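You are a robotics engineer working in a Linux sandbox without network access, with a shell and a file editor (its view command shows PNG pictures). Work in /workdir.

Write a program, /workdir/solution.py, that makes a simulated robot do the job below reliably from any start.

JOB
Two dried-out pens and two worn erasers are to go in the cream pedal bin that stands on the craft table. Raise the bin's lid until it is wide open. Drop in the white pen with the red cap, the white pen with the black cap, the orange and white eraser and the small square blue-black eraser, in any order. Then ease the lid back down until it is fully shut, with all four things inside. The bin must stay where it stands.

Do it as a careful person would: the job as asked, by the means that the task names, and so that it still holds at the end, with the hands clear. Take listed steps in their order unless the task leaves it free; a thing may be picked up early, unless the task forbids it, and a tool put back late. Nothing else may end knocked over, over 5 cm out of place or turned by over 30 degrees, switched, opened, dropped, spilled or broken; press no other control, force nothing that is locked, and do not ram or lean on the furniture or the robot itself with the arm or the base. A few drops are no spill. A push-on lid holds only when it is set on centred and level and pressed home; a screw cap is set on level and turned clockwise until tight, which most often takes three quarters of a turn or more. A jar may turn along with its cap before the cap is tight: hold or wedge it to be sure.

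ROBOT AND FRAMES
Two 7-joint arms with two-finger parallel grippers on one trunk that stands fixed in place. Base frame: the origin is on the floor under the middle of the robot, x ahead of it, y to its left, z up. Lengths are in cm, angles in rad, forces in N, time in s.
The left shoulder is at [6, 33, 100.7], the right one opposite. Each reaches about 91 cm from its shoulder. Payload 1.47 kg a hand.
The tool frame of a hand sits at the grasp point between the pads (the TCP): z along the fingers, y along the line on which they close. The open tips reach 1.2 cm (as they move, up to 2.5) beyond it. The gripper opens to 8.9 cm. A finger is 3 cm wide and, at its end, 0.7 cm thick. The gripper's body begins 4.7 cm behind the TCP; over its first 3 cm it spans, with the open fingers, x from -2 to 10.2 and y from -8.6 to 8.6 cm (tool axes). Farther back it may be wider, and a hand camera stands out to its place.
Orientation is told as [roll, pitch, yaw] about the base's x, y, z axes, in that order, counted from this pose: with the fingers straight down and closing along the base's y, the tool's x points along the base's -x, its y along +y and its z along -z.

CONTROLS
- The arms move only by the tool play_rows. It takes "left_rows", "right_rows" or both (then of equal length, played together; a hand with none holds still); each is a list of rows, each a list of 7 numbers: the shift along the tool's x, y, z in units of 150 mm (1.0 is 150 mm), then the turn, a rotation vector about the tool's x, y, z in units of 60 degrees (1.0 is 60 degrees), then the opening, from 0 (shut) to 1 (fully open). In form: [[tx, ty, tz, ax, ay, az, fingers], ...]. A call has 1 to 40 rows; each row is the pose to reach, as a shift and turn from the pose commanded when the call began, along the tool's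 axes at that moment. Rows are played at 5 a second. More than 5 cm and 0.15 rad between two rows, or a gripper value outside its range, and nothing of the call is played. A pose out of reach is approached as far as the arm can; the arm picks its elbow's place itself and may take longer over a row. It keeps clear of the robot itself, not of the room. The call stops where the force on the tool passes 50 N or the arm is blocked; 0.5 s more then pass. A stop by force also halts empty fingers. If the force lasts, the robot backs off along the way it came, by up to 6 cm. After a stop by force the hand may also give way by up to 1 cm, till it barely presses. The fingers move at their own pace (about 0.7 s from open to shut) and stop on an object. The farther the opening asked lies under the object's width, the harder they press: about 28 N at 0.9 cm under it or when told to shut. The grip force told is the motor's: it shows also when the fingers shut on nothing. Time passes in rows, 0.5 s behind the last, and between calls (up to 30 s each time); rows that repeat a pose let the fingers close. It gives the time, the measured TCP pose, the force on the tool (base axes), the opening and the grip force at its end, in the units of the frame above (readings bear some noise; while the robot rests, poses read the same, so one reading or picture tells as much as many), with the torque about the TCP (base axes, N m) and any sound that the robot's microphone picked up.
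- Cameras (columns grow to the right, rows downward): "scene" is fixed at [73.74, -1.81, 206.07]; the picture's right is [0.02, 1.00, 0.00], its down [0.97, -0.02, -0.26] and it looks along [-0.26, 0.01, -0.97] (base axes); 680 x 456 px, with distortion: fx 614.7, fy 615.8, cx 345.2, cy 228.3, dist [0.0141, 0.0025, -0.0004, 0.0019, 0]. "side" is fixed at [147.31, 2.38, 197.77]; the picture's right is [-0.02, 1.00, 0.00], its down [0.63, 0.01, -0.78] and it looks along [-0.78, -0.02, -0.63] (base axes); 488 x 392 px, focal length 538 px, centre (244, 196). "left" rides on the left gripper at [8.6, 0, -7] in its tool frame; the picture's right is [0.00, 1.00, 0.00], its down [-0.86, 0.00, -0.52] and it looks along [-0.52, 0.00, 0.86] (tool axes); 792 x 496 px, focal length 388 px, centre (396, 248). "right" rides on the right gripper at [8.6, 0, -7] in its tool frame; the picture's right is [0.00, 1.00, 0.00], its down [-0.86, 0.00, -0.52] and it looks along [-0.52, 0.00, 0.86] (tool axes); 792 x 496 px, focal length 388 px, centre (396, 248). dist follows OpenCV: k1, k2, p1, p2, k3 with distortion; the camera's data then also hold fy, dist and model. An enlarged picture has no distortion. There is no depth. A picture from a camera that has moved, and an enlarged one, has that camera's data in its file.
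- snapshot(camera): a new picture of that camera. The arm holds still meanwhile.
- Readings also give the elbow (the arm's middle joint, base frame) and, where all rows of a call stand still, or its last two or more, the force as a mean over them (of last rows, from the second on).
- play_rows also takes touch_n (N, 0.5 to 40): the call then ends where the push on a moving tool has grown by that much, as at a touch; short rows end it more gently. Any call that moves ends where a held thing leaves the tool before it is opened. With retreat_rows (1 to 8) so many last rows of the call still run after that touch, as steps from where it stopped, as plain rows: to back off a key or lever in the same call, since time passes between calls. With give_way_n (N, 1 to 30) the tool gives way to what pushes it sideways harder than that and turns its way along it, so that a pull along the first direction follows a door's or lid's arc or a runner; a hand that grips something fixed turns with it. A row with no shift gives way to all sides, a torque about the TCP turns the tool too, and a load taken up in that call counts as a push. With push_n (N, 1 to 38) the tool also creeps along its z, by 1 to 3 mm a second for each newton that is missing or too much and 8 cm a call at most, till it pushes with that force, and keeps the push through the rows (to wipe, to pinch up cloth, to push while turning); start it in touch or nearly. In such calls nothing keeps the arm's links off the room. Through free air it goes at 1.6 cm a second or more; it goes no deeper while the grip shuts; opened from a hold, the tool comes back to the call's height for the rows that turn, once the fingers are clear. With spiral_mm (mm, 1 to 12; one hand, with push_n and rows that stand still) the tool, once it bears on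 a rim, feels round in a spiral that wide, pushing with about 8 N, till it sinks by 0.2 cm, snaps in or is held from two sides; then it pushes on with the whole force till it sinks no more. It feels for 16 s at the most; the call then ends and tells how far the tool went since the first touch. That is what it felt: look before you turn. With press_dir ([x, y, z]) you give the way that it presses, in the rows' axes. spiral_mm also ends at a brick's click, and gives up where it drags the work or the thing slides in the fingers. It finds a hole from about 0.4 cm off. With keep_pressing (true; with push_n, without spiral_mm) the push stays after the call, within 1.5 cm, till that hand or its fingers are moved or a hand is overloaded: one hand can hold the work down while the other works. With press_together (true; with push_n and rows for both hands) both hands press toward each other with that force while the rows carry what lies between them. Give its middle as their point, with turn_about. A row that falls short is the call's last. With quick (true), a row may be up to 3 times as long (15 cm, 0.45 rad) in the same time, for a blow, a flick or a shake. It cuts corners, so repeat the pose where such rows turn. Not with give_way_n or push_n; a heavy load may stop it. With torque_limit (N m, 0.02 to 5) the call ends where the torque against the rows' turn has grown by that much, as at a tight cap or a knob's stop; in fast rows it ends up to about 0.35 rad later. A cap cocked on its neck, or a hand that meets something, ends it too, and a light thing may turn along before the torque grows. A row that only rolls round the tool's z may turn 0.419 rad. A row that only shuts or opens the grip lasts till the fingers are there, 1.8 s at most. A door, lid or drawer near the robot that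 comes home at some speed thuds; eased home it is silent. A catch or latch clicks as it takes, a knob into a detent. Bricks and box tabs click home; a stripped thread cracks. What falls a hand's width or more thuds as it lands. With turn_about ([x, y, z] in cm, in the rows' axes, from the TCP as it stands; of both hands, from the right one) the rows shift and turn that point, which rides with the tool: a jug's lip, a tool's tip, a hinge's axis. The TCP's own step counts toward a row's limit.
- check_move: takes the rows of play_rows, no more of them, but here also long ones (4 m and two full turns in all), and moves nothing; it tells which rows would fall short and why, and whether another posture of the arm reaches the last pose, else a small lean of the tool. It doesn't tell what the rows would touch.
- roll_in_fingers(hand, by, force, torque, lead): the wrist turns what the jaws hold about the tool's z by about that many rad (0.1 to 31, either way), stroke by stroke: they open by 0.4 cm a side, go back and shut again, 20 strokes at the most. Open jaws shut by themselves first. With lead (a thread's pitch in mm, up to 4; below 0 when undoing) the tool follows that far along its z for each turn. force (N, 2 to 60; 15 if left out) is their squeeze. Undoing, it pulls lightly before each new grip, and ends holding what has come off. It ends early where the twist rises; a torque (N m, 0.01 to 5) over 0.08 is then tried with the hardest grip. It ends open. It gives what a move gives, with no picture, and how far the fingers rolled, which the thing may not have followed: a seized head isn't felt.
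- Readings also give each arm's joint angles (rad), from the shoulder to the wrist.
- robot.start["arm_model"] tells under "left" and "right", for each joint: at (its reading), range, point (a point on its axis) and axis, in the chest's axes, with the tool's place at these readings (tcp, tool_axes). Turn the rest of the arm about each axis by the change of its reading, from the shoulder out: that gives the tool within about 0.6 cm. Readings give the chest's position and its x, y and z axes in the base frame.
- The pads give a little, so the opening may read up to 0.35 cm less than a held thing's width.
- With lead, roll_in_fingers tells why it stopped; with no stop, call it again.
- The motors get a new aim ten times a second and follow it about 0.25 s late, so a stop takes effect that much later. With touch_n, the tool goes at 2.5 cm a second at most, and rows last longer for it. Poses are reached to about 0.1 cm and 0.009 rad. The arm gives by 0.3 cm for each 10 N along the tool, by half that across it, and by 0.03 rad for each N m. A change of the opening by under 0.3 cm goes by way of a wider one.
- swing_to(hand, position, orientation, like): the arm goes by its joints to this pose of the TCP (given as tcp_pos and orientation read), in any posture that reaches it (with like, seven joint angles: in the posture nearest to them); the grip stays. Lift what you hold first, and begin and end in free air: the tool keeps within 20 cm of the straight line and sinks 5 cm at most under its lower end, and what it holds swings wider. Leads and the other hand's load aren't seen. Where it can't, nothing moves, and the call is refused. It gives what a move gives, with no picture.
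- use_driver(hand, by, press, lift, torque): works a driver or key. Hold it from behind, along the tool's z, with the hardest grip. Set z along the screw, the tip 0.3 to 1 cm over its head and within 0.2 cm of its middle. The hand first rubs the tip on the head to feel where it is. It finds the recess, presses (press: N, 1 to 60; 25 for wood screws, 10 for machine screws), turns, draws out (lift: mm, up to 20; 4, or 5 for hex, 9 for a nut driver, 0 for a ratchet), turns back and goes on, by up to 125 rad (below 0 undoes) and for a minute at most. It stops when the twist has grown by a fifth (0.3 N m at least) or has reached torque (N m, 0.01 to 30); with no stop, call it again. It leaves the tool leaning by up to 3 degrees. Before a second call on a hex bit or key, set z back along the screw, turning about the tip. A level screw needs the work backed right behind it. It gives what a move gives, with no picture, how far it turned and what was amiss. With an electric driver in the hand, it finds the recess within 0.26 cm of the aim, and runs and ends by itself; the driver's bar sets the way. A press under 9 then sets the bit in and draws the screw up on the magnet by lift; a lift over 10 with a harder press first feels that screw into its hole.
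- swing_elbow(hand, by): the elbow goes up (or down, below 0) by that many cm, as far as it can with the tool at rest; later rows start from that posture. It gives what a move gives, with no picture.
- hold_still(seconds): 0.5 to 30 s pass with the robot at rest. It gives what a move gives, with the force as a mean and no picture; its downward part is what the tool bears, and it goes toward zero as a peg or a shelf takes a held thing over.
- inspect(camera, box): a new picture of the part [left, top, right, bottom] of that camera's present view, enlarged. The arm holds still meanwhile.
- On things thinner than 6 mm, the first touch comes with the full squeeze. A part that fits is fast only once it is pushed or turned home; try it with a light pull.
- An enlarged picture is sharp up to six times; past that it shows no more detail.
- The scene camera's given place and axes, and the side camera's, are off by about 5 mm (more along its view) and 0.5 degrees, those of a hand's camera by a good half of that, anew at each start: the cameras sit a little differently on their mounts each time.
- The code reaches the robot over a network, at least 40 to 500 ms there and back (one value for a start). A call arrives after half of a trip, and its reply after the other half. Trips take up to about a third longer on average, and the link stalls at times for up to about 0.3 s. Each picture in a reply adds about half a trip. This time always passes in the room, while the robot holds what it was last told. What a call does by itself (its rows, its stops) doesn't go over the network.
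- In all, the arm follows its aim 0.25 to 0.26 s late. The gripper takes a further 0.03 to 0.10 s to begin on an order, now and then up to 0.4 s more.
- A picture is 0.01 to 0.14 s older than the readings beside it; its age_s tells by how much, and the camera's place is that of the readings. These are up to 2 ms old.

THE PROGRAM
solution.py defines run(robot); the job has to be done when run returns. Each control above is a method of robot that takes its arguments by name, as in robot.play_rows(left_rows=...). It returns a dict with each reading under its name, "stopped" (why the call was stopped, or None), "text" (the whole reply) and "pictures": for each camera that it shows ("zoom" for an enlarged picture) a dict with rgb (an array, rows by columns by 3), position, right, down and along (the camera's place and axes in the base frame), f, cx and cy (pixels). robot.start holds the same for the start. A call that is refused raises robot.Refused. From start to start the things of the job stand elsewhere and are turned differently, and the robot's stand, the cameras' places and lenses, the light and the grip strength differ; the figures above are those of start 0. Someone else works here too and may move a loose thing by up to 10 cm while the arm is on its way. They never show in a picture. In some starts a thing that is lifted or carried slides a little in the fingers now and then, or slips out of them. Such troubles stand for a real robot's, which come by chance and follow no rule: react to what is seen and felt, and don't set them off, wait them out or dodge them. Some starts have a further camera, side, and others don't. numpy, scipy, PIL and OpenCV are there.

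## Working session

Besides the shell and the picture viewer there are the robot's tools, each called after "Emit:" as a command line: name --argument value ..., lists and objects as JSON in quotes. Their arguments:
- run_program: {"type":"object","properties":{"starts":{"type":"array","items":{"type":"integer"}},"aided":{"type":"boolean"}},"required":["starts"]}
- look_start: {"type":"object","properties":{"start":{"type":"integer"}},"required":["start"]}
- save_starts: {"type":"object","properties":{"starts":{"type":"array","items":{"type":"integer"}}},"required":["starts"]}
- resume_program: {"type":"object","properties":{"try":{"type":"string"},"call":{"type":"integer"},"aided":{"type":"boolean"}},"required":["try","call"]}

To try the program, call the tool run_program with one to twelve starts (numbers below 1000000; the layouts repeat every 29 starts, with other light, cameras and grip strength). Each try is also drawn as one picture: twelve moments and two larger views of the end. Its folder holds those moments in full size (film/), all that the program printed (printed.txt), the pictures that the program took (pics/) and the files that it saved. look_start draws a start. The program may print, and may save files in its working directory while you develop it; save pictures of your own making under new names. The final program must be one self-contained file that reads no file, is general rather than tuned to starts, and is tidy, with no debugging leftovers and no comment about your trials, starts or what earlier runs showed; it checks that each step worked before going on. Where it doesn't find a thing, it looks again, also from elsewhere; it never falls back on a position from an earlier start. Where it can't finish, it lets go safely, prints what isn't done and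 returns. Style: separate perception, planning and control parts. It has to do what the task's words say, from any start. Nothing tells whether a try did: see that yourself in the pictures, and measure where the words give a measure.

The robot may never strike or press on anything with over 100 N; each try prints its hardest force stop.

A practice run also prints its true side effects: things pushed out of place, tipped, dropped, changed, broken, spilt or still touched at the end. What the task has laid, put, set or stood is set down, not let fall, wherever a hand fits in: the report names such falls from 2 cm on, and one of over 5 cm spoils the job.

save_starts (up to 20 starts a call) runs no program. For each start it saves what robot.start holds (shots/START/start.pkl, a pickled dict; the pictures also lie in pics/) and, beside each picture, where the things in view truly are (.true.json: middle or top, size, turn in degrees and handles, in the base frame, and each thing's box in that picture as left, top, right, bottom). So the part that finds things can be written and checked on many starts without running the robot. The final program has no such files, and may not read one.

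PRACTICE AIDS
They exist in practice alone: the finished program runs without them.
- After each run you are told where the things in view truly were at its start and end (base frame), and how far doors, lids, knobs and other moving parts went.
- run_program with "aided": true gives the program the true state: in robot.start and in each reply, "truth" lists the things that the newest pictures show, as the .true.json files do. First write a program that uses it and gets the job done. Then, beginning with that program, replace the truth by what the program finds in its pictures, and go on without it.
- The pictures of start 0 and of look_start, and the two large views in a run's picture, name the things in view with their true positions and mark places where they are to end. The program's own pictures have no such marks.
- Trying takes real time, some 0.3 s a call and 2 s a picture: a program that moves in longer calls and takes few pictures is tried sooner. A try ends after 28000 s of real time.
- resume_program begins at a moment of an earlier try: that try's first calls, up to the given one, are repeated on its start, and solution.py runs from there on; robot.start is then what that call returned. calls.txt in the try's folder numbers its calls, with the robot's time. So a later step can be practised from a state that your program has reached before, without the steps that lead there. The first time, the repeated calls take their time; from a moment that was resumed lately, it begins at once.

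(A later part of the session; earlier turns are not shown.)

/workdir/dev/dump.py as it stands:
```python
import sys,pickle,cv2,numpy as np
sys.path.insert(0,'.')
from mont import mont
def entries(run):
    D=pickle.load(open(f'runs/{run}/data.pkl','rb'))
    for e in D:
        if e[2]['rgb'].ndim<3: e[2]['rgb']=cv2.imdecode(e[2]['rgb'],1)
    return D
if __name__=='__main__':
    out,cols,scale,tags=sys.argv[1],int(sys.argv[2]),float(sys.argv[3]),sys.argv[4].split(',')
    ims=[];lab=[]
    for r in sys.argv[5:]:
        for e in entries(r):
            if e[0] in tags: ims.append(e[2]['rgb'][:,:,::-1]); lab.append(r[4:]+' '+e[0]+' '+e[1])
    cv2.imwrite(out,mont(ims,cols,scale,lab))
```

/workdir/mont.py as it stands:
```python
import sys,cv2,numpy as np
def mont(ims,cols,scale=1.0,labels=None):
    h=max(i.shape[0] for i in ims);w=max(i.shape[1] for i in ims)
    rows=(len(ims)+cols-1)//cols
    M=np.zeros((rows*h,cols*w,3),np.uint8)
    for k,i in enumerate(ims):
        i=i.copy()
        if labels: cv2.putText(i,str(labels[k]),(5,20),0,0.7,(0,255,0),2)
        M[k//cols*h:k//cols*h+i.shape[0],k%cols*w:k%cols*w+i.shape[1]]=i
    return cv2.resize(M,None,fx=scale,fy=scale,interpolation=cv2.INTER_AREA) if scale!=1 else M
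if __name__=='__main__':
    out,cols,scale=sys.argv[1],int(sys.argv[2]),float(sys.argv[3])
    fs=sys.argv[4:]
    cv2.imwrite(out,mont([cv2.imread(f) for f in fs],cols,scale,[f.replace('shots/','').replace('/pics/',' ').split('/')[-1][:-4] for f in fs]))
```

Emit:
run_program --starts '[17,5,22,6,10,0,9,19]' --aided true

```text
start 17: the program ran to its end; ended at 259 s after 129 calls; force stops 0; side effects: none; picture: runs/018_start17/film.png
truly, at the start (base frame, cm): pedal bin lid middle [59.9, -30.0, 112.3], turned to -0.0 degrees (shut 0.0, open 94.0); eraser middle [63.5, -13.4, 76.6], turned 17.0 degrees; pedal bin middle [60.0, -30.0, 93.2], turned -90.0 degrees; navy eraser block middle [47.1, -51.5, 76.6], turned 123.0 degrees; black fine liner middle [42.1, -49.7, 76.6], turned 0.0 degrees; red fine liner middle [41.0, 1.4, 76.6], turned 0.0 degrees; pedal middle [45.0, -30.0, 79.9], turned to -0.0 degrees (shut 0.0, open 6.0)
truly, at the end (base frame, cm): pedal bin lid middle [59.9, -30.0, 112.3], turned to -0.0 degrees (shut 0.0, open 94.0); eraser middle [62.2, -29.6, 79.0], turned -87.0 degrees; pedal bin middle [60.0, -30.0, 93.2], turned -90.0 degrees; navy eraser block middle [59.8, -30.3, 79.6], turned 166.0 degrees; black fine liner middle [57.0, -28.1, 79.6], turned -20.0 degrees; red fine liner middle [57.8, -26.4, 79.0], turned -71.0 degrees
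truly, parts that move: pedal bin lid turns from 0 (shut) to 94 (open) degrees: -0 at the start, -0 to 94 on the way, -0 at the end; pedal turns from 0 (shut) to 6 (open) degrees: -0 at the start, -0 to -0 on the way, -0 at the end; heat tool switch slides from 0 (shut) to 8 (open) mm: 0 at the start, 0 to 0 on the way, 0 at the end
lid right 4.5 [ 69. -14.] [96. 29.] [29.]
lid 94.0 [60.0, -30.0, 93.2] -90.0
e red cap right 0.8 0.0 0.6; ELBOW right [ 0.34  0.02 -0.36  1.55  0.13  1.38 -0.3 ] [ 0.58  0.02 -0.6   1.55  0.14  1.38 -0.31] [ 0.34  0.02 -0.36  1.55  0.13  1.38 -0.3 ] [0. 0.]
black cap right 0.6 0.0 1.0; te eraser right 7.1 2.3 0.8; ck eraser right 0.7 0.0 0.8; lid right 3.8 [ 69. -12.] [96. 28.] [5.2]
lid -0.0 [60.0, -30.0, 93.2] -90.0
cpu 12 21 17

start 5: the program ran to its end; ended at 299 s after 134 calls; force stops 0; side effects: none; picture: runs/018_start5/film.png
truly, at the start (base frame, cm): pedal bin lid middle [53.2, -11.2, 112.3], turned to -0.0 degrees (shut 0.0, open 94.0); eraser middle [44.9, 31.3, 76.6], turned -4.0 degrees; pedal bin middle [53.3, -11.2, 93.2], turned -83.0 degrees; navy eraser block middle [56.4, -34.4, 76.6], turned 66.0 degrees; black fine liner middle [37.1, -24.7, 76.6], turned 0.0 degrees; red fine liner middle [36.0, 26.4, 76.6], turned 0.0 degrees
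truly, at the end (base frame, cm): pedal bin lid middle [53.2, -11.2, 112.3], turned to -0.0 degrees (shut 0.0, open 94.0); eraser middle [47.1, -6.2, 79.0], turned -9.0 degrees; pedal bin middle [53.3, -11.2, 93.2], turned -83.0 degrees; navy eraser block middle [53.0, -10.8, 79.7], turned 13.0 degrees; black fine liner middle [57.5, -17.1, 79.0], turned 136.0 degrees; red fine liner middle [52.2, -11.9, 79.0], turned 97.0 degrees
truly, parts that move: pedal bin lid turns from 0 (shut) to 94 (open) degrees: -0 at the start, -0 to 94 on the way, -0 at the end; pedal turns from 0 (shut) to 6 (open) degrees: -0 at the start, -0 to -0 on the way, -0 at the end; heat tool switch slides from 0 (shut) to 8 (open) mm: 0 at the start, 0 to 0 on the way, 0 at the end; stamp cleaner pump slides from 0 (shut) to 6 (open) mm: -0 at the start, -0 to -0 on the way, -0 at the end; stamping platform lid turns from 0 (shut) to 115 (open) degrees: -0.2 at the start, -0.2 to -0.2 on the way, -0.2 at the end; seal press lever turns from 24 (shut) to 0 (open) degrees: 24 at the start, 24 to 24 on the way, 24 at the end
lid left 2.2 [-86.   4.] [-94.  15.] [9.5]
lid 94.0 [53.3, -11.2, 93.2] -83.0
e red cap right 1.3 0.0 1.0; black cap right 0.7 0.0 1.1; ELBOW right [ 0.89 -0.04 -0.4   1.6  -0.09  1.4  -0.3 ] [ 0.68 -0.04 -0.2   1.59 -0.08  1.4  -0.31] [ 0.89 -0.04 -0.4   1.6  -0.09  1.4  -0.3 ] [0. 0.]
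te eraser left 0.8 0.0 2.3; ELBOW left [ 1.47 -0.02 -0.92  1.39 -0.18  1.5  -1.19] [ 1.07 -0.01 -0.53  1.38 -0.17  1.5  -1.2 ] [ 1.47 -0.02 -0.92  1.39 -0.18  1.5  -1.19] [0. 0.]
ck eraser right 0.9 0.0 1.2; lid left 1.8 [-92.   3.] [-96.  13.] [6.5]
lid -0.0 [53.3, -11.2, 93.2] -83.0
cpu 16 24 21

start 22: the program ran to its end; ended at 336 s after 156 calls; force stops 0; side effects: none; picture: runs/018_start22/film.png
truly, at the start (base frame, cm): pedal bin lid middle [43.6, 4.9, 112.3], turned to -0.0 degrees (shut 0.0, open 94.0); eraser middle [43.7, 28.8, 76.6], turned -151.0 degrees; pedal bin middle [43.6, 4.8, 93.2], turned 178.0 degrees; navy eraser block middle [49.7, -33.6, 76.6], turned -78.0 degrees; black fine liner middle [37.1, -19.7, 76.6], turned 0.0 degrees; red fine liner middle [36.0, 31.4, 76.6], turned 0.0 degrees
truly, at the end (base frame, cm): pedal bin lid middle [43.6, 4.9, 112.3], turned to -0.0 degrees (shut 0.0, open 94.0); eraser middle [42.6, 7.1, 79.0], turned -138.0 degrees; pedal bin middle [43.6, 4.8, 93.2], turned 178.0 degrees; navy eraser block middle [43.8, 0.9, 79.0], turned 160.0 degrees; black fine liner middle [48.4, 0.4, 79.0], turned -61.0 degrees; red fine liner middle [42.2, -3.5, 79.0], turned -98.0 degrees
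truly, parts that move: pedal bin lid turns from 0 (shut) to 94 (open) degrees: -0 at the start, -0 to 94 on the way, -0 at the end; pedal turns from 0 (shut) to 6 (open) degrees: -0 at the start, -0 to -0 on the way, -0 at the end; stamping platform lid turns from 0 (shut) to 115 (open) degrees: -0.2 at the start, -0.2 to -0.2 on the way, -0.2 at the end; heat tool switch slides from 0 (shut) to 8 (open) mm: 0 at the start, 0 to 0 on the way, 0 at the end; stamp cleaner pump slides from 0 (shut) to 6 (open) mm: -0 at the start, -0 to -0 on the way, -0 at the end; seal press lever turns from 24 (shut) to 0 (open) degrees: 24 at the start, 24 to 24 on the way, 24 at the end; tag punch lever turns from 24 (shut) to 0 (open) degrees: 24 at the start, 24 to 24 on the way, 24 at the end
lid right 1.0 [83. -4.] [82. -6.] [1.7]
ELBOW right [ 0.6   0.03 -0.22  0.91  0.19  1.89 -0.12] [ 1.04  0.04 -0.7   0.91  0.23  1.9  -0.14] [ 0.6   0.03 -0.22  0.92  0.2   1.89 -0.13] [0. 0.]
STUCK right [ 0.602  0.031 -0.22   0.915  0.195  1.892 -0.126] [ 1.05  0.05 -0.7   0.9   0.24  1.89 -0.1 ]
lid 94.0 [43.6, 4.8, 93.2] 178.0
e red cap left 1.1 0.0 1.1; black cap right 0.9 0.3 2.5; te eraser left 0.9 0.3 1.0; ck eraser right 0.6 0.0 2.3; lid right 1.0 [93. -9.] [85. -3.] [2.6]
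ELBOW right [ 0.29 -0.    1.11  1.62 -1.18  1.6  -1.05] [ 0.72 -0.    0.68  1.62 -1.18  1.6  -1.05] [ 0.29 -0.    1.11  1.62 -1.18  1.59 -1.05] [0. 0.]
lid -0.0 [43.6, 4.8, 93.2] 178.0
cpu 14 34 32

start 6: the program ran to its end; ended at 273 s after 129 calls; force stops 0; side effects: none; picture: runs/018_start6/film.png
truly, at the start (base frame, cm): pedal bin lid middle [50.8, -4.8, 112.3], turned to -0.0 degrees (shut 0.0, open 94.0); eraser middle [32.0, -0.7, 76.6], turned 151.0 degrees; pedal bin middle [50.8, -4.7, 93.2], turned 9.0 degrees; navy eraser block middle [42.8, -28.7, 76.6], turned -174.0 degrees; black fine liner middle [37.1, -29.7, 76.6], turned 0.0 degrees; red fine liner middle [36.0, 21.4, 76.6], turned 0.0 degrees
truly, at the end (base frame, cm): pedal bin lid middle [50.8, -4.8, 112.3], turned to -0.0 degrees (shut 0.0, open 94.0); eraser middle [51.2, -5.6, 79.7], turned 135.0 degrees; pedal bin middle [50.8, -4.7, 93.2], turned 9.0 degrees; navy eraser block middle [51.3, -6.7, 80.7], turned -115.0 degrees; black fine liner middle [50.0, -4.1, 79.0], turned -55.0 degrees; red fine liner middle [56.0, -5.1, 79.0], turned 148.0 degrees
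truly, parts that move: pedal bin lid turns from 0 (shut) to 94 (open) degrees: -0 at the start, -0 to 94 on the way, -0 at the end; pedal turns from 0 (shut) to 6 (open) degrees: -0 at the start, -0 to -0 on the way, -0 at the end; stamping platform lid turns from 0 (shut) to 115 (open) degrees: -0.2 at the start, -0.2 to -0.2 on the way, -0.2 at the end; heat tool switch slides from 0 (shut) to 8 (open) mm: 0 at the start, 0 to 0 on the way, 0 at the end; stamp cleaner pump slides from 0 (shut) to 6 (open) mm: -0 at the start, -0 to -0 on the way, -0 at the end
lid left 1.0 [-96.  -6.] [-92.  -3.] [0.5]
lid 94.0 [50.8, -4.7, 93.2] 9.0
e red cap left 0.7 0.0 3.0; black cap right 0.6 0.0 1.1; te eraser right 0.8 0.3 0.8; ck eraser right 0.5 0.0 1.0; lid left 0.7 [-75.   1.] [-79.  -1.] [0.9]
lid -0.0 [50.8, -4.7, 93.2] 9.0
cpu 12 23 17

start 10: the program ran to its end; ended at 325 s after 142 calls; force stops 0; side effects: none; picture: runs/018_start10/film.png
truly, at the start (base frame, cm): pedal bin lid middle [49.8, -10.3, 112.3], turned to -0.0 degrees (shut 0.0, open 94.0); eraser middle [43.4, 10.4, 76.6], turned -7.0 degrees; pedal bin middle [49.8, -10.4, 93.2], turned -165.0 degrees; navy eraser block middle [28.5, -36.4, 76.6], turned -156.0 degrees; black fine liner middle [32.1, -24.7, 76.6], turned 0.0 degrees; red fine liner middle [31.0, 26.4, 76.6], turned 0.0 degrees
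truly, at the end (base frame, cm): pedal bin lid middle [49.8, -10.3, 112.3], turned to -0.0 degrees (shut 0.0, open 94.0); eraser middle [47.1, -12.0, 79.0], turned 111.0 degrees; pedal bin middle [49.8, -10.4, 93.2], turned -165.0 degrees; navy eraser block middle [53.8, -8.4, 79.0], turned -77.0 degrees; black fine liner middle [48.7, -9.3, 79.0], turned -134.0 degrees; red fine liner middle [53.5, -4.2, 79.0], turned -118.0 degrees
truly, parts that move: pedal bin lid turns from 0 (shut) to 94 (open) degrees: -0 at the start, -0 to 94 on the way, -0 at the end; pedal turns from 0 (shut) to 6 (open) degrees: -0 at the start, -0 to -0 on the way, -0 at the end; heat tool switch slides from 0 (shut) to 8 (open) mm: 0 at the start, 0 to 0 on the way, 0 at the end; stamp cleaner pump slides from 0 (shut) to 6 (open) mm: -0 at the start, -0 to -0 on the way, -0 at the end
lid right 0.7 [46.  0.] [46.  0.] [0.1]
lid 94.0 [49.8, -10.4, 93.2] -165.0
e red cap right 1.2 0.0 1.2; black cap left 1.4 0.0 0.8; te eraser right 7.1 1.5 1.0; ck eraser left 1.6 0.3 0.8; lid right 0.5 [43.  0.] [43.  0.] [1.7]
ELBOW right [ 1.34 -0.66 -0.56  1.68 -0.64  2.14 -1.93] [ 0.9  -0.54 -0.39  1.7  -0.49  2.   -2.13] [ 1.1  -0.58 -0.48  1.7  -0.56  2.06 -2.04] [2.9 0.9]
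lid -0.0 [49.8, -10.4, 93.2] -165.0
cpu 15 28 24

start 0: the program crashed; ended at 137 s after 76 calls; force stops 0; side effects: black pen is still touched; picture: runs/018_start0/film.png
truly, at the start (base frame, cm): pedal bin lid middle [58.8, -0.7, 112.3], turned to -0.0 degrees (shut 0.0, open 94.0); eraser middle [51.3, 19.9, 76.6], turned -24.0 degrees; pedal bin middle [58.7, -0.7, 93.2], turned 103.0 degrees; navy eraser block middle [56.0, -28.4, 76.6], turned 63.0 degrees; black fine liner middle [47.1, -24.7, 76.6], turned 0.0 degrees; red fine liner middle [46.0, 26.4, 76.6], turned 0.0 degrees
truly, at the end (base frame, cm): pedal bin lid middle [44.3, -4.1, 123.4], turned to 94.0 degrees (shut 0.0, open 94.0); eraser middle [51.3, 19.9, 76.6], turned -24.0 degrees; pedal bin middle [58.7, -0.7, 93.2], turned 103.0 degrees; navy eraser block middle [56.0, -28.4, 76.6], turned 63.0 degrees; black fine liner middle [47.2, -24.8, 94.6], turned -1.0 degrees; red fine liner middle [61.4, -1.9, 79.0], turned 26.0 degrees; black fine liner cap middle [47.2, -19.4, 94.6], turned -1.0 degrees; red fine liner cap middle [59.0, 2.9, 79.0], turned 26.0 degrees; pedal middle [73.3, 2.8, 79.9], turned to -0.0 degrees (shut 0.0, open 6.0); heat tool switch middle [68.5, -56.9, 81.1], slid to 0.0 (shut 0.0, open 0.8); heat tool middle [68.5, -55.1, 78.4], turned -90.0 degrees; stamp cleaner pump middle [81.0, -52.5, 89.7], slid to -0.0 (shut 0.0, open 0.6)
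truly, parts that move: pedal bin lid turns from 0 (shut) to 94 (open) degrees: -0 at the start, -0 to 94 on the way, 94 at the end; pedal turns from 0 (shut) to 6 (open) degrees: -0 at the start, -0 to -0 on the way, -0 at the end; heat tool switch slides from 0 (shut) to 8 (open) mm: 0 at the start, 0 to 0 on the way, 0 at the end; stamp cleaner pump slides from 0 (shut) to 6 (open) mm: -0 at the start, -0 to -0 on the way, -0 at the end
lid left 1.2 [89. -2.] [88.  3.] [17.8]
lid 94.0 [58.7, -0.7, 93.2] 103.0
e red cap left 0.7 0.0 2.3; black cap right 0.8 0.0 6.1; cpu 7 16 14
Traceback (most recent call last):
  File "solution.py", line 975, in run
    if j.put(k): break
       ~~~~~^^^
  File "solution.py", line 957, in put
    D=plan_drop(replace(self.space(h,g.opening)),d.joints(h),self.load[h],self.rng)[0]
      ~~~~~~~~~~~~~~~~~~~~~~~~~~~~~~~~~~~~~~~~~~~~~~~~~~~~~~~~~~~~~~~~~~~~~~~~~~~~~^^^
IndexError: list index out of range

start 9: the program ran to its end; ended at 295 s after 123 calls; force stops 0; side effects: none; picture: runs/018_start9/film.png
truly, at the start (base frame, cm): pedal bin lid middle [51.8, -11.7, 112.3], turned to -0.0 degrees (shut 0.0, open 94.0); eraser middle [37.4, 33.4, 76.6], turned 83.0 degrees; pedal bin middle [51.8, -11.6, 93.2], turned -1.0 degrees; navy eraser block middle [38.5, -32.4, 76.6], turned 81.0 degrees; black fine liner middle [32.1, -24.7, 76.6], turned 0.0 degrees; red fine liner middle [31.0, 26.4, 76.6], turned 0.0 degrees
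truly, at the end (base frame, cm): pedal bin lid middle [51.8, -11.7, 112.3], turned to -0.0 degrees (shut 0.0, open 94.0); eraser middle [49.3, -13.5, 79.0], turned 64.0 degrees; pedal bin middle [51.8, -11.6, 93.2], turned -1.0 degrees; navy eraser block middle [52.9, -14.0, 79.7], turned 44.0 degrees; black fine liner middle [52.3, -11.7, 79.0], turned 161.0 degrees; red fine liner middle [55.6, -16.0, 79.0], turned -47.0 degrees
truly, parts that move: pedal bin lid turns from 0 (shut) to 94 (open) degrees: -0 at the start, -0 to 94 on the way, -0 at the end; pedal turns from 0 (shut) to 6 (open) degrees: -0 at the start, -0 to -0 on the way, -0 at the end; stamp cleaner pump slides from 0 (shut) to 6 (open) mm: -0 at the start, -0 to -0 on the way, -0 at the end; heat tool switch slides from 0 (shut) to 8 (open) mm: 0 at the start, 0 to 0 on the way, 0 at the end; stamping platform lid turns from 0 (shut) to 115 (open) degrees: -0.2 at the start, -0.2 to -0.2 on the way, -0.2 at the end
lid left 1.0 [-96.  -6.] [-92.  -3.] [0.5]
lid 94.0 [51.8, -11.6, 93.2] -1.0
e red cap right 1.2 0.0 1.0; black cap right 1.1 0.3 1.0; te eraser right 1.1 0.3 0.8; ck eraser right 0.8 0.0 1.0; lid left 0.7 [-96.  -2.] [-96.   2.] [0.]
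lid -0.0 [51.8, -11.6, 93.2] -1.0
cpu 12 20 13

start 19: the program ran to its end; ended at 347 s after 177 calls; force stops 0; side effects: none; picture: runs/018_start19/film.png
truly, at the start (base frame, cm): pedal bin lid middle [58.3, 7.2, 112.3], turned to -0.0 degrees (shut 0.0, open 94.0); eraser middle [67.9, 23.6, 76.6], turned 175.0 degrees; pedal bin middle [58.3, 7.1, 93.2], turned 178.0 degrees; navy eraser block middle [65.8, -30.3, 76.6], turned 62.0 degrees; black fine liner middle [57.1, -14.7, 76.6], turned 0.0 degrees; red fine liner middle [56.0, 36.4, 76.6], turned 0.0 degrees
truly, at the end (base frame, cm): pedal bin lid middle [58.3, 7.2, 112.3], turned to -0.0 degrees (shut 0.0, open 94.0); eraser middle [53.7, 3.4, 79.0], turned 133.0 degrees; pedal bin middle [58.3, 7.1, 93.2], turned 178.0 degrees; navy eraser block middle [63.4, 9.5, 79.0], turned -176.0 degrees; black fine liner middle [54.3, 12.6, 79.0], turned -79.0 degrees; red fine liner middle [65.8, 11.2, 79.0], turned 29.0 degrees
truly, parts that move: pedal bin lid turns from 0 (shut) to 94 (open) degrees: -0 at the start, -0 to 94 on the way, -0 at the end; pedal turns from 0 (shut) to 6 (open) degrees: -0 at the start, -0 to -0 on the way, -0 at the end; stamp cleaner pump slides from 0 (shut) to 6 (open) mm: -0 at the start, -0 to -0 on the way, -0 at the end; heat tool switch slides from 0 (shut) to 8 (open) mm: 0 at the start, 0 to 0 on the way, 0 at the end
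lid right 1.0 [75. -3.] [73. -2.] [0.7]
ELBOW right [ 1.03  0.62  0.34  0.48 -0.95  1.66  0.45] [ 1.    0.71  0.67  0.36 -1.26  1.75  0.44] [ 1.04  0.64  0.33  0.46 -0.96  1.67  0.44] [0.  0.8]
ELBOW right [ 1.04  0.64  0.33  0.46 -0.96  1.67  0.45] [ 1.    0.71  0.67  0.36 -1.26  1.75  0.44] [ 1.04  0.64  0.33  0.44 -0.96  1.68  0.44] [0.  0.8]
ELBOW right [ 1.06  0.67  0.31  0.4  -0.95  1.68  0.42] [ 1.    0.71  0.67  0.36 -1.26  1.75  0.44] [ 1.06  0.66  0.32  0.4  -0.95  1.68  0.42] [0.1 0.8]
NO path
lid 94.0 [58.3, 7.1, 93.2] 178.0
e red cap left 1.0 0.0 1.3; black cap right 1.4 0.3 2.7; te eraser left 9.3 2.5 0.8; ck eraser right 1.0 0.0 2.7; LOST -27.86, 123.85]
right joints allow a turn about the tool's z of: [4.712, -2.094]
chest position: [-0.03, 0.01, 100.69]
chest axes: [[1.0, 0.0, 0.0002], [0.0, 1.0, -0.0001], [-0.0002, 0.0001, 1.0]]
stopped in row 9 (right hand): the held thing left the tool; the commanded pose is now the measured one
ck eraser right 0.0 0.0 3.8; LOST ght_grasp_force: 0.1
right_joint angles: [0.4, 0.478, -0.461, 1.463, 0.218, 1.253, -1.169]
right_elbow: [22.96, -28.44, 124.51]
right joints allow a turn about the tool's z of: [4.538, -1.92]
chest position: [-0.01, -0.0, 100.69]
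chest axes: [[1.0, 0.0, -0.0001], [0.0, 1.0, 0.0], [0.0001, 0.0, 1.0]]
ck eraser right 0.2 0.0 3.2; lid right 0.9 [81. -4.] [66. -6.] [0.1]
lid -0.0 [58.3, 7.1, 93.2] 178.0
cpu 13 34 26
```

```bash
cd /workdir && python dev/dump.py view/a.png 3 0.62 lost,look,entry 018_start19 && python - <<'EOF'
import sys; sys.path.insert(0,'dev')
from dump import entries
for r in ('018_start19','017_start3'):
  for e in entries(r):
    T=e[3]; print(r,e[0],e[1],e[2]['rgb'].shape,[(n[:5],T[n]['centre'],T[n]['yaw']) for n in (['navy eraser block'] if '19' in r[4:] else ['red fine liner'])])
EOF
```

```text
018_start19 start scene (456, 680, 3) [('navy ', [65.8, -30.3, 76.6], 62.0)]
018_start19 start right (496, 792, 3) [('navy ', [65.8, -30.3, 76.6], 62.0)]
018_start19 start left (496, 792, 3) [('navy ', [65.8, -30.3, 76.6], 62.0)]
018_start19 start side (392, 488, 3) [('navy ', [65.8, -30.3, 76.6], 62.0)]
018_start19 parked scene (456, 680, 3) [('navy ', [65.8, -30.3, 76.6], 62.0)]
018_start19 parked side (392, 488, 3) [('navy ', [65.8, -30.3, 76.6], 62.0)]
018_start19 tab right (496, 792, 3) [('navy ', [65.8, -30.3, 76.6], 62.0)]
018_start19 tab right (496, 792, 3) [('navy ', [65.8, -30.3, 76.6], 62.0)]
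018_start19 fork right (496, 792, 3) [('navy ', [65.8, -30.3, 76.6], 62.0)]
018_start19 after scene (456, 680, 3) [('navy ', [65.8, -30.3, 76.6], 62.0)]
018_start19 tile zoom (455, 680, 3) [('navy ', [65.8, -30.3, 76.6], 62.0)]
018_start19 tile zoom (455, 680, 3) [('navy ', [65.8, -30.3, 76.6], 62.0)]
018_start19 tile zoom (455, 680, 3) [('navy ', [65.8, -30.3, 76.6], 62.0)]
018_start19 tile zoom (455, 680, 3) [('navy ', [65.8, -30.3, 76.6], 62.0)]
018_start19 entry left (496, 792, 3) [('navy ', [65.8, -30.3, 76.6], 62.0)]
018_start19 look left (496, 792, 3) [('navy ', [65.8, -30.3, 76.6], 62.0)]
018_start19 held left (496, 792, 3) [('navy ', [65.8, -30.3, 76.6], 62.0)]
018_start19 entry right (496, 792, 3) [('navy ', [65.8, -30.3, 76.6], 62.0)]
018_start19 look right (496, 792, 3) [('navy ', [65.8, -30.3, 76.6], 62.0)]
018_start19 held right (496, 792, 3) [('navy ', [65.8, -30.3, 76.6], 62.0)]
018_start19 entry left (496, 792, 3) [('navy ', [65.8, -30.3, 76.6], 62.0)]
018_start19 look left (496, 792, 3) [('navy ', [65.8, -30.3, 76.6], 62.0)]
018_start19 held left (496, 792, 3) [('navy ', [65.8, -30.3, 76.6], 62.0)]
018_start19 entry right (496, 792, 3) [('navy ', [65.8, -30.3, 76.6], 62.0)]
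018_start19 look right (496, 792, 3) [('navy ', [65.8, -30.3, 76.6], 62.0)]
018_start19 lost right (496, 792, 3) [('navy ', [65.8, -30.2, 76.6], 62.0)]
018_start19 lost scene (456, 680, 3) [('navy ', [65.8, -30.2, 76.6], 62.0)]
018_start19 entry right (496, 792, 3) [('navy ', [65.8, -30.2, 76.6], 62.0)]
018_start19 look right (496, 792, 3) [('navy ', [65.8, -30.2, 76.6], 62.0)]
018_start19 lost right (496, 792, 3) [('navy ', [59.8, -28.5, 76.6], 63.0)]
018_start19 lost scene (456, 680, 3) [('navy ', [59.8, -28.5, 76.6], 63.0)]
018_start19 entry right (496, 792, 3) [('navy ', [59.8, -28.5, 76.6], 63.0)]
018_start19 look right (496, 792, 3) [('navy ', [59.8, -28.5, 76.6], 63.0)]
018_start19 held right (496, 792, 3) [('navy ', [58.4, 9.3, 111.0], 8.0)]
018_start19 fork right (496, 792, 3) [('navy ', [63.4, 9.5, 79.0], -176.0)]
018_start19 after scene (456, 680, 3) [('navy ', [63.4, 9.5, 79.0], -176.0)]
017_start3 start scene (456, 680, 3) [('red f', [36.0, 31.4, 76.6], 0.0)]
017_start3 start right (496, 792, 3) [('red f', [36.0, 31.4, 76.6], 0.0)]
017_start3 start left (496, 792, 3) [('red f', [36.0, 31.4, 76.6], 0.0)]
017_start3 start side (392, 488, 3) [('red f', [36.0, 31.4, 76.6], 0.0)]
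017_start3 parked scene (456, 680, 3) [('red f', [36.0, 31.4, 76.6], 0.0)]
017_start3 parked side (392, 488, 3) [('red f', [36.0, 31.4, 76.6], 0.0)]
017_start3 tab left (496, 792, 3) [('red f', [36.0, 31.4, 76.6], 0.0)]
017_start3 tab left (496, 792, 3) [('red f', [36.0, 31.4, 76.6], 0.0)]
017_start3 fork left (496, 792, 3) [('red f', [36.0, 31.4, 76.6], 0.0)]
017_start3 after scene (456, 680, 3) [('red f', [36.0, 31.4, 76.6], 0.0)]
017_start3 tile zoom (455, 680, 3) [('red f', [36.0, 31.4, 76.6], 0.0)]
017_start3 tile zoom (455, 680, 3) [('red f', [36.0, 31.4, 76.6], 0.0)]
017_start3 tile zoom (455, 680, 3) [('red f', [36.0, 31.4, 76.6], 0.0)]
017_start3 tile zoom (455, 680, 3) [('red f', [36.0, 31.4, 76.6], 0.0)]
017_start3 entry right (496, 792, 3) [('red f', [36.0, 31.4, 76.6], 0.0)]
017_start3 look right (496, 792, 3) [('red f', [36.0, 31.4, 76.6], 0.0)]
017_start3 lost right (496, 792, 3) [('red f', [37.5, 29.1, 76.6], 6.0)]
017_start3 lost scene (456, 680, 3) [('red f', [37.5, 29.1, 76.6], 6.0)]
017_start3 entry right (496, 792, 3) [('red f', [37.5, 29.1, 76.6], 6.0)]
017_start3 look right (496, 792, 3) [('red f', [37.5, 29.1, 76.6], 6.0)]
017_start3 held right (496, 792, 3) [('red f', [53.4, 4.6, 105.4], 84.0)]
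017_start3 entry left (496, 792, 3) [('red f', [53.9, 4.8, 79.0], -146.0)]
017_start3 look left (496, 792, 3) [('red f', [53.9, 4.8, 79.0], -146.0)]
017_start3 held left (496, 792, 3) [('red f', [53.9, 4.8, 79.0], -146.0)]
017_start3 entry left (496, 792, 3) [('red f', [53.9, 4.8, 79.0], -146.0)]
017_start3 look left (496, 792, 3) [('red f', [53.9, 4.8, 79.0], -146.0)]
017_start3 held left (496, 792, 3) [('red f', [53.9, 4.8, 79.0], -146.0)]
017_start3 entry left (496, 792, 3) [('red f', [55.8, 6.7, 79.0], 49.0)]
017_start3 look left (496, 792, 3) [('red f', [55.8, 6.7, 79.0], 49.0)]
017_start3 held left (496, 792, 3) [('red f', [55.8, 6.7, 79.0], 49.0)]
017_start3 fork left (496, 792, 3) [('red f', [56.2, 7.2, 79.0], 47.0)]
017_start3 after scene (456, 680, 3) [('red f', [56.2, 7.2, 79.0], 47.0)]
```

View /workdir/view/a.png

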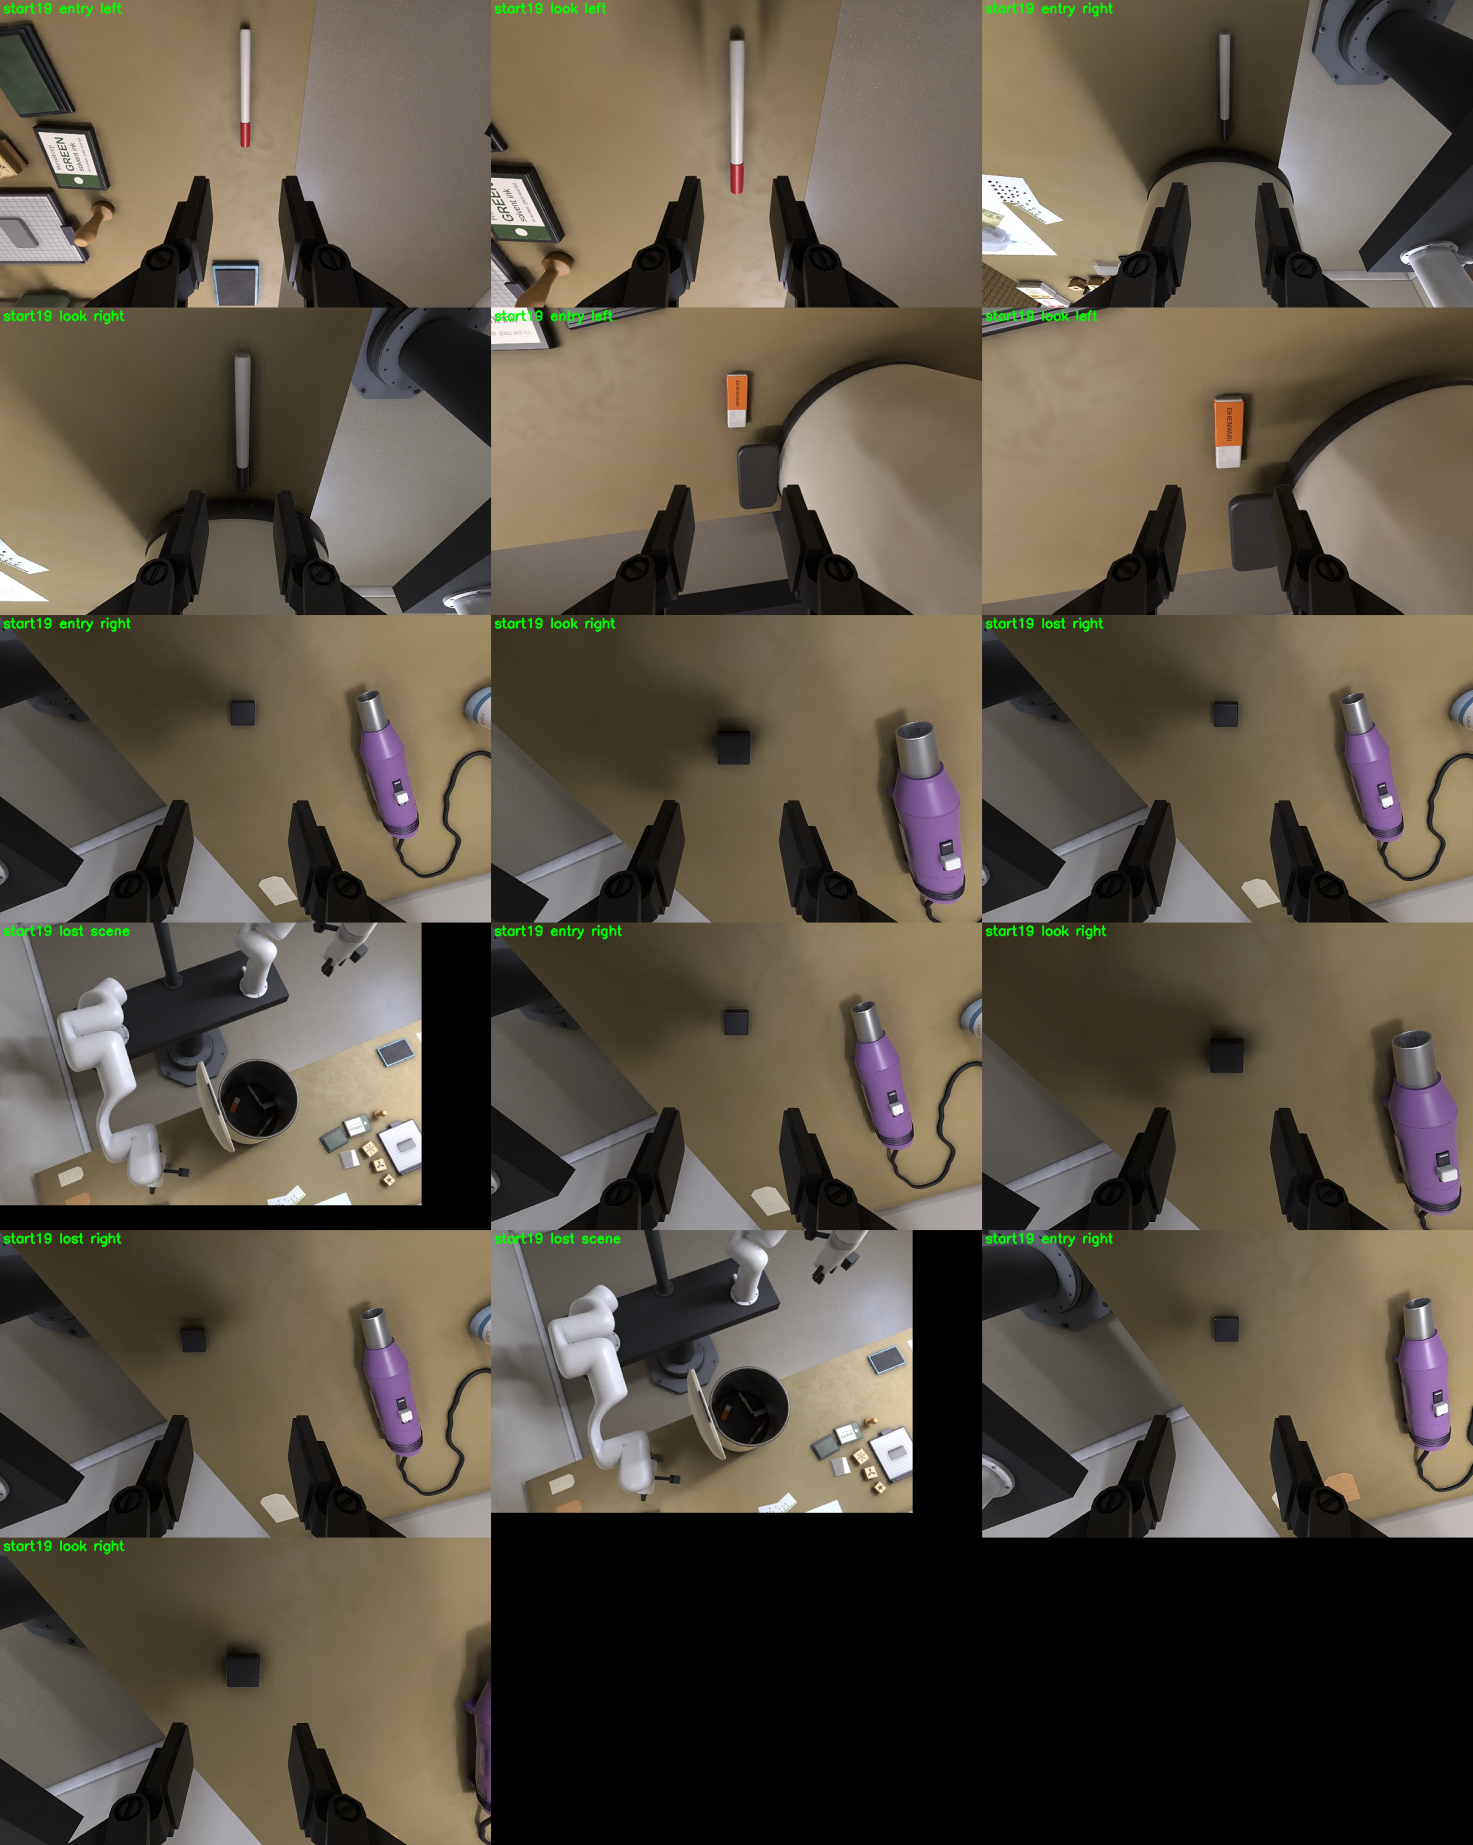

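```bash
cd /workdir && ls && cat mk.sh && wc -l src/* dev/*.py && cat src/a_head.py
```

```text
dev
mk.sh
mont.py
pics
runs
shots
solution.py
src
start0
tab.py
view
cat src/a_head.py src/c_kin.py src/d_plan.py src/e_plan2.py > dev/k1.py
cat src/a_head.py src/c_kin.py src/d_plan.py src/e_plan2.py src/f_ctl.py dev/job_aided.py > solution.py
   145 src/a_head.py
   134 src/c_kin.py
   302 src/d_plan.py
   185 src/e_plan2.py
    97 src/f_ctl.py
    15 dev/cam.py
    15 dev/dump.py
    11 dev/ik1.py
   118 dev/job_aided.py
    15 dev/job_sw.py
   766 dev/k1.py
    25 dev/kin0.py
    69 dev/l0.py
    44 dev/lib0.py
    17 dev/m1.py
    13 dev/m2.py
    14 dev/ov.py
    14 dev/ov2.py
   925 dev/sol_aided_v1.py
    17 dev/t2.py
    11 dev/t3.py
     7 dev/t4.py
    24 dev/t_lid.py
  2983 total
"""Raise a pedal bin's lid, drop two pens and two erasers in, and ease the lid shut.

The file has four parts: what is known of the scene, perception, planning and control.
Lengths are in cm and angles in rad, in the robot's base frame unless said otherwise.
"""
from dataclasses import dataclass, replace
from itertools import product

import cv2
import numpy as np
from scipy.optimize import least_squares
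from scipy.spatial.transform import Rotation

# ======================================================================================
# The scene: geometry helpers, the hands, the bin and the things that go into it
# ======================================================================================

UP = np.array([0.0, 0.0, 1.0])
HANDS = ("left", "right")
FINGERS_DOWN = np.diag([-1.0, 1.0, -1.0])
FULL_OPENING = 8.87
FINGER_HALF_WIDTH = 1.5
FINGER_THICKNESS = 0.7
HAND_CAMERA_PLACE = np.array([8.6, 0.0, -7.0])
HAND_CAMERA_ALONG = np.array([-0.518, 0.0, 0.855])

TABLE_Z = 76.0
BIN_RADIUS = 12.5
RIM_Z = TABLE_Z + 34.9
LID_HEIGHT = 4.6
LID_OPEN = np.radians(94.0)
TAB_END = 14.7            # from the bin's axis
TAB_HALF_WIDTH = 4.0
TAB_THICKNESS = 0.6
TAB_RISE = 0.2            # of the tab's middle over the hinge
PEDAL_END = 17.5
PEDAL_HALF_WIDTH = 5.0
PEDAL_Z = TABLE_Z + 4.4


class Trouble(Exception):
    """A step could not be done."""


def unit(v):
    v = np.asarray(v, float)
    return v / np.linalg.norm(v, axis=-1, keepdims=True)


def turn(vector):
    """Rotation matrix (or a stack of them) of a rotation vector."""
    return Rotation.from_rotvec(vector).as_matrix()


def turn_vector(matrix):
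    return Rotation.from_matrix(matrix).as_rotvec()


def heading(angle):
    """Level unit vector(s) at this angle from the base's x."""
    angle = np.asarray(angle, float)
    return np.stack([np.cos(angle), np.sin(angle), np.zeros_like(angle)], -1)


def tool_axes(z, x):
    """Tool orientation with its z along `z` and its x as near to `x` as can be."""
    z = unit(z)
    x = unit(x - z * np.dot(x, z))
    return np.column_stack([x, np.cross(z, x), z])


def tip_reach(opening):
    """How far the finger tips stand beyond the TCP; they swing on 5.5 cm links."""
    return np.sqrt(5.5 ** 2 - (opening / 2 - 0.89) ** 2) - 3.0


@dataclass(frozen=True)
class Bin:
    """Where the bin stands, which way its tab points and how far its lid is raised."""
    x: float
    y: float
    yaw: float
    lid: float = 0.0

    @property
    def foot(self):
        return np.array([self.x, self.y, TABLE_Z])

    @property
    def axes(self):
        """Columns: toward the tab, along the hinge, up."""
        return turn(UP * self.yaw)

    @property
    def hinge(self):
        return np.array([self.x, self.y, RIM_Z]) - BIN_RADIUS * heading(self.yaw)

    def lid_axes(self, angle=None):
        """Columns: from the hinge to the tab, along the hinge, out of the lid's top."""
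        angle = self.lid if angle is None else angle
        return self.axes @ turn([0.0, -angle, 0.0])


@dataclass(frozen=True)
class Kind:
    """A thing of the job: its size, and its coloured stretches along its length."""
    name: str
    length: float
    width: float
    height: float
    parts: tuple          # (colour, from, to), measured from the middle

    @property
    def is_pen(self):
        return self.length > FULL_OPENING


KINDS = (
    Kind("pen with the red cap", 13.4, 1.15, 1.15, (("white", -6.7, 3.3), ("red", 3.3, 6.7))),
    Kind("pen with the black cap", 13.4, 1.15, 1.15, (("white", -6.7, 3.3), ("black", 3.3, 6.7))),
    Kind("orange and white eraser", 6.2, 2.2, 1.2, (("white", -3.1, -1.0), ("orange", -1.0, 3.1))),
    Kind("blue-black eraser", 2.8, 2.8, 1.2, (("black", -1.4, 1.4),)),
)


@dataclass(frozen=True)
class Thing:
    """A thing as it was seen lying on the table."""
    kind: Kind
    x: float
    y: float
    yaw: float
    score: float = 1.0

    @property
    def middle(self):
        return np.array([self.x, self.y, TABLE_Z + self.kind.height / 2])

    def spheres(self):
        """Rows of x, y, z, radius that enclose it."""
        kind = self.kind
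        count = int(np.ceil(kind.length / 2.3))
        along = (np.arange(count) + 0.5) / count * kind.length - kind.length / 2
        centres = self.middle + along[:, None] * heading(self.yaw)
        return np.column_stack([centres, np.full(count, np.hypot(kind.width, kind.length / count) / 2)])
```

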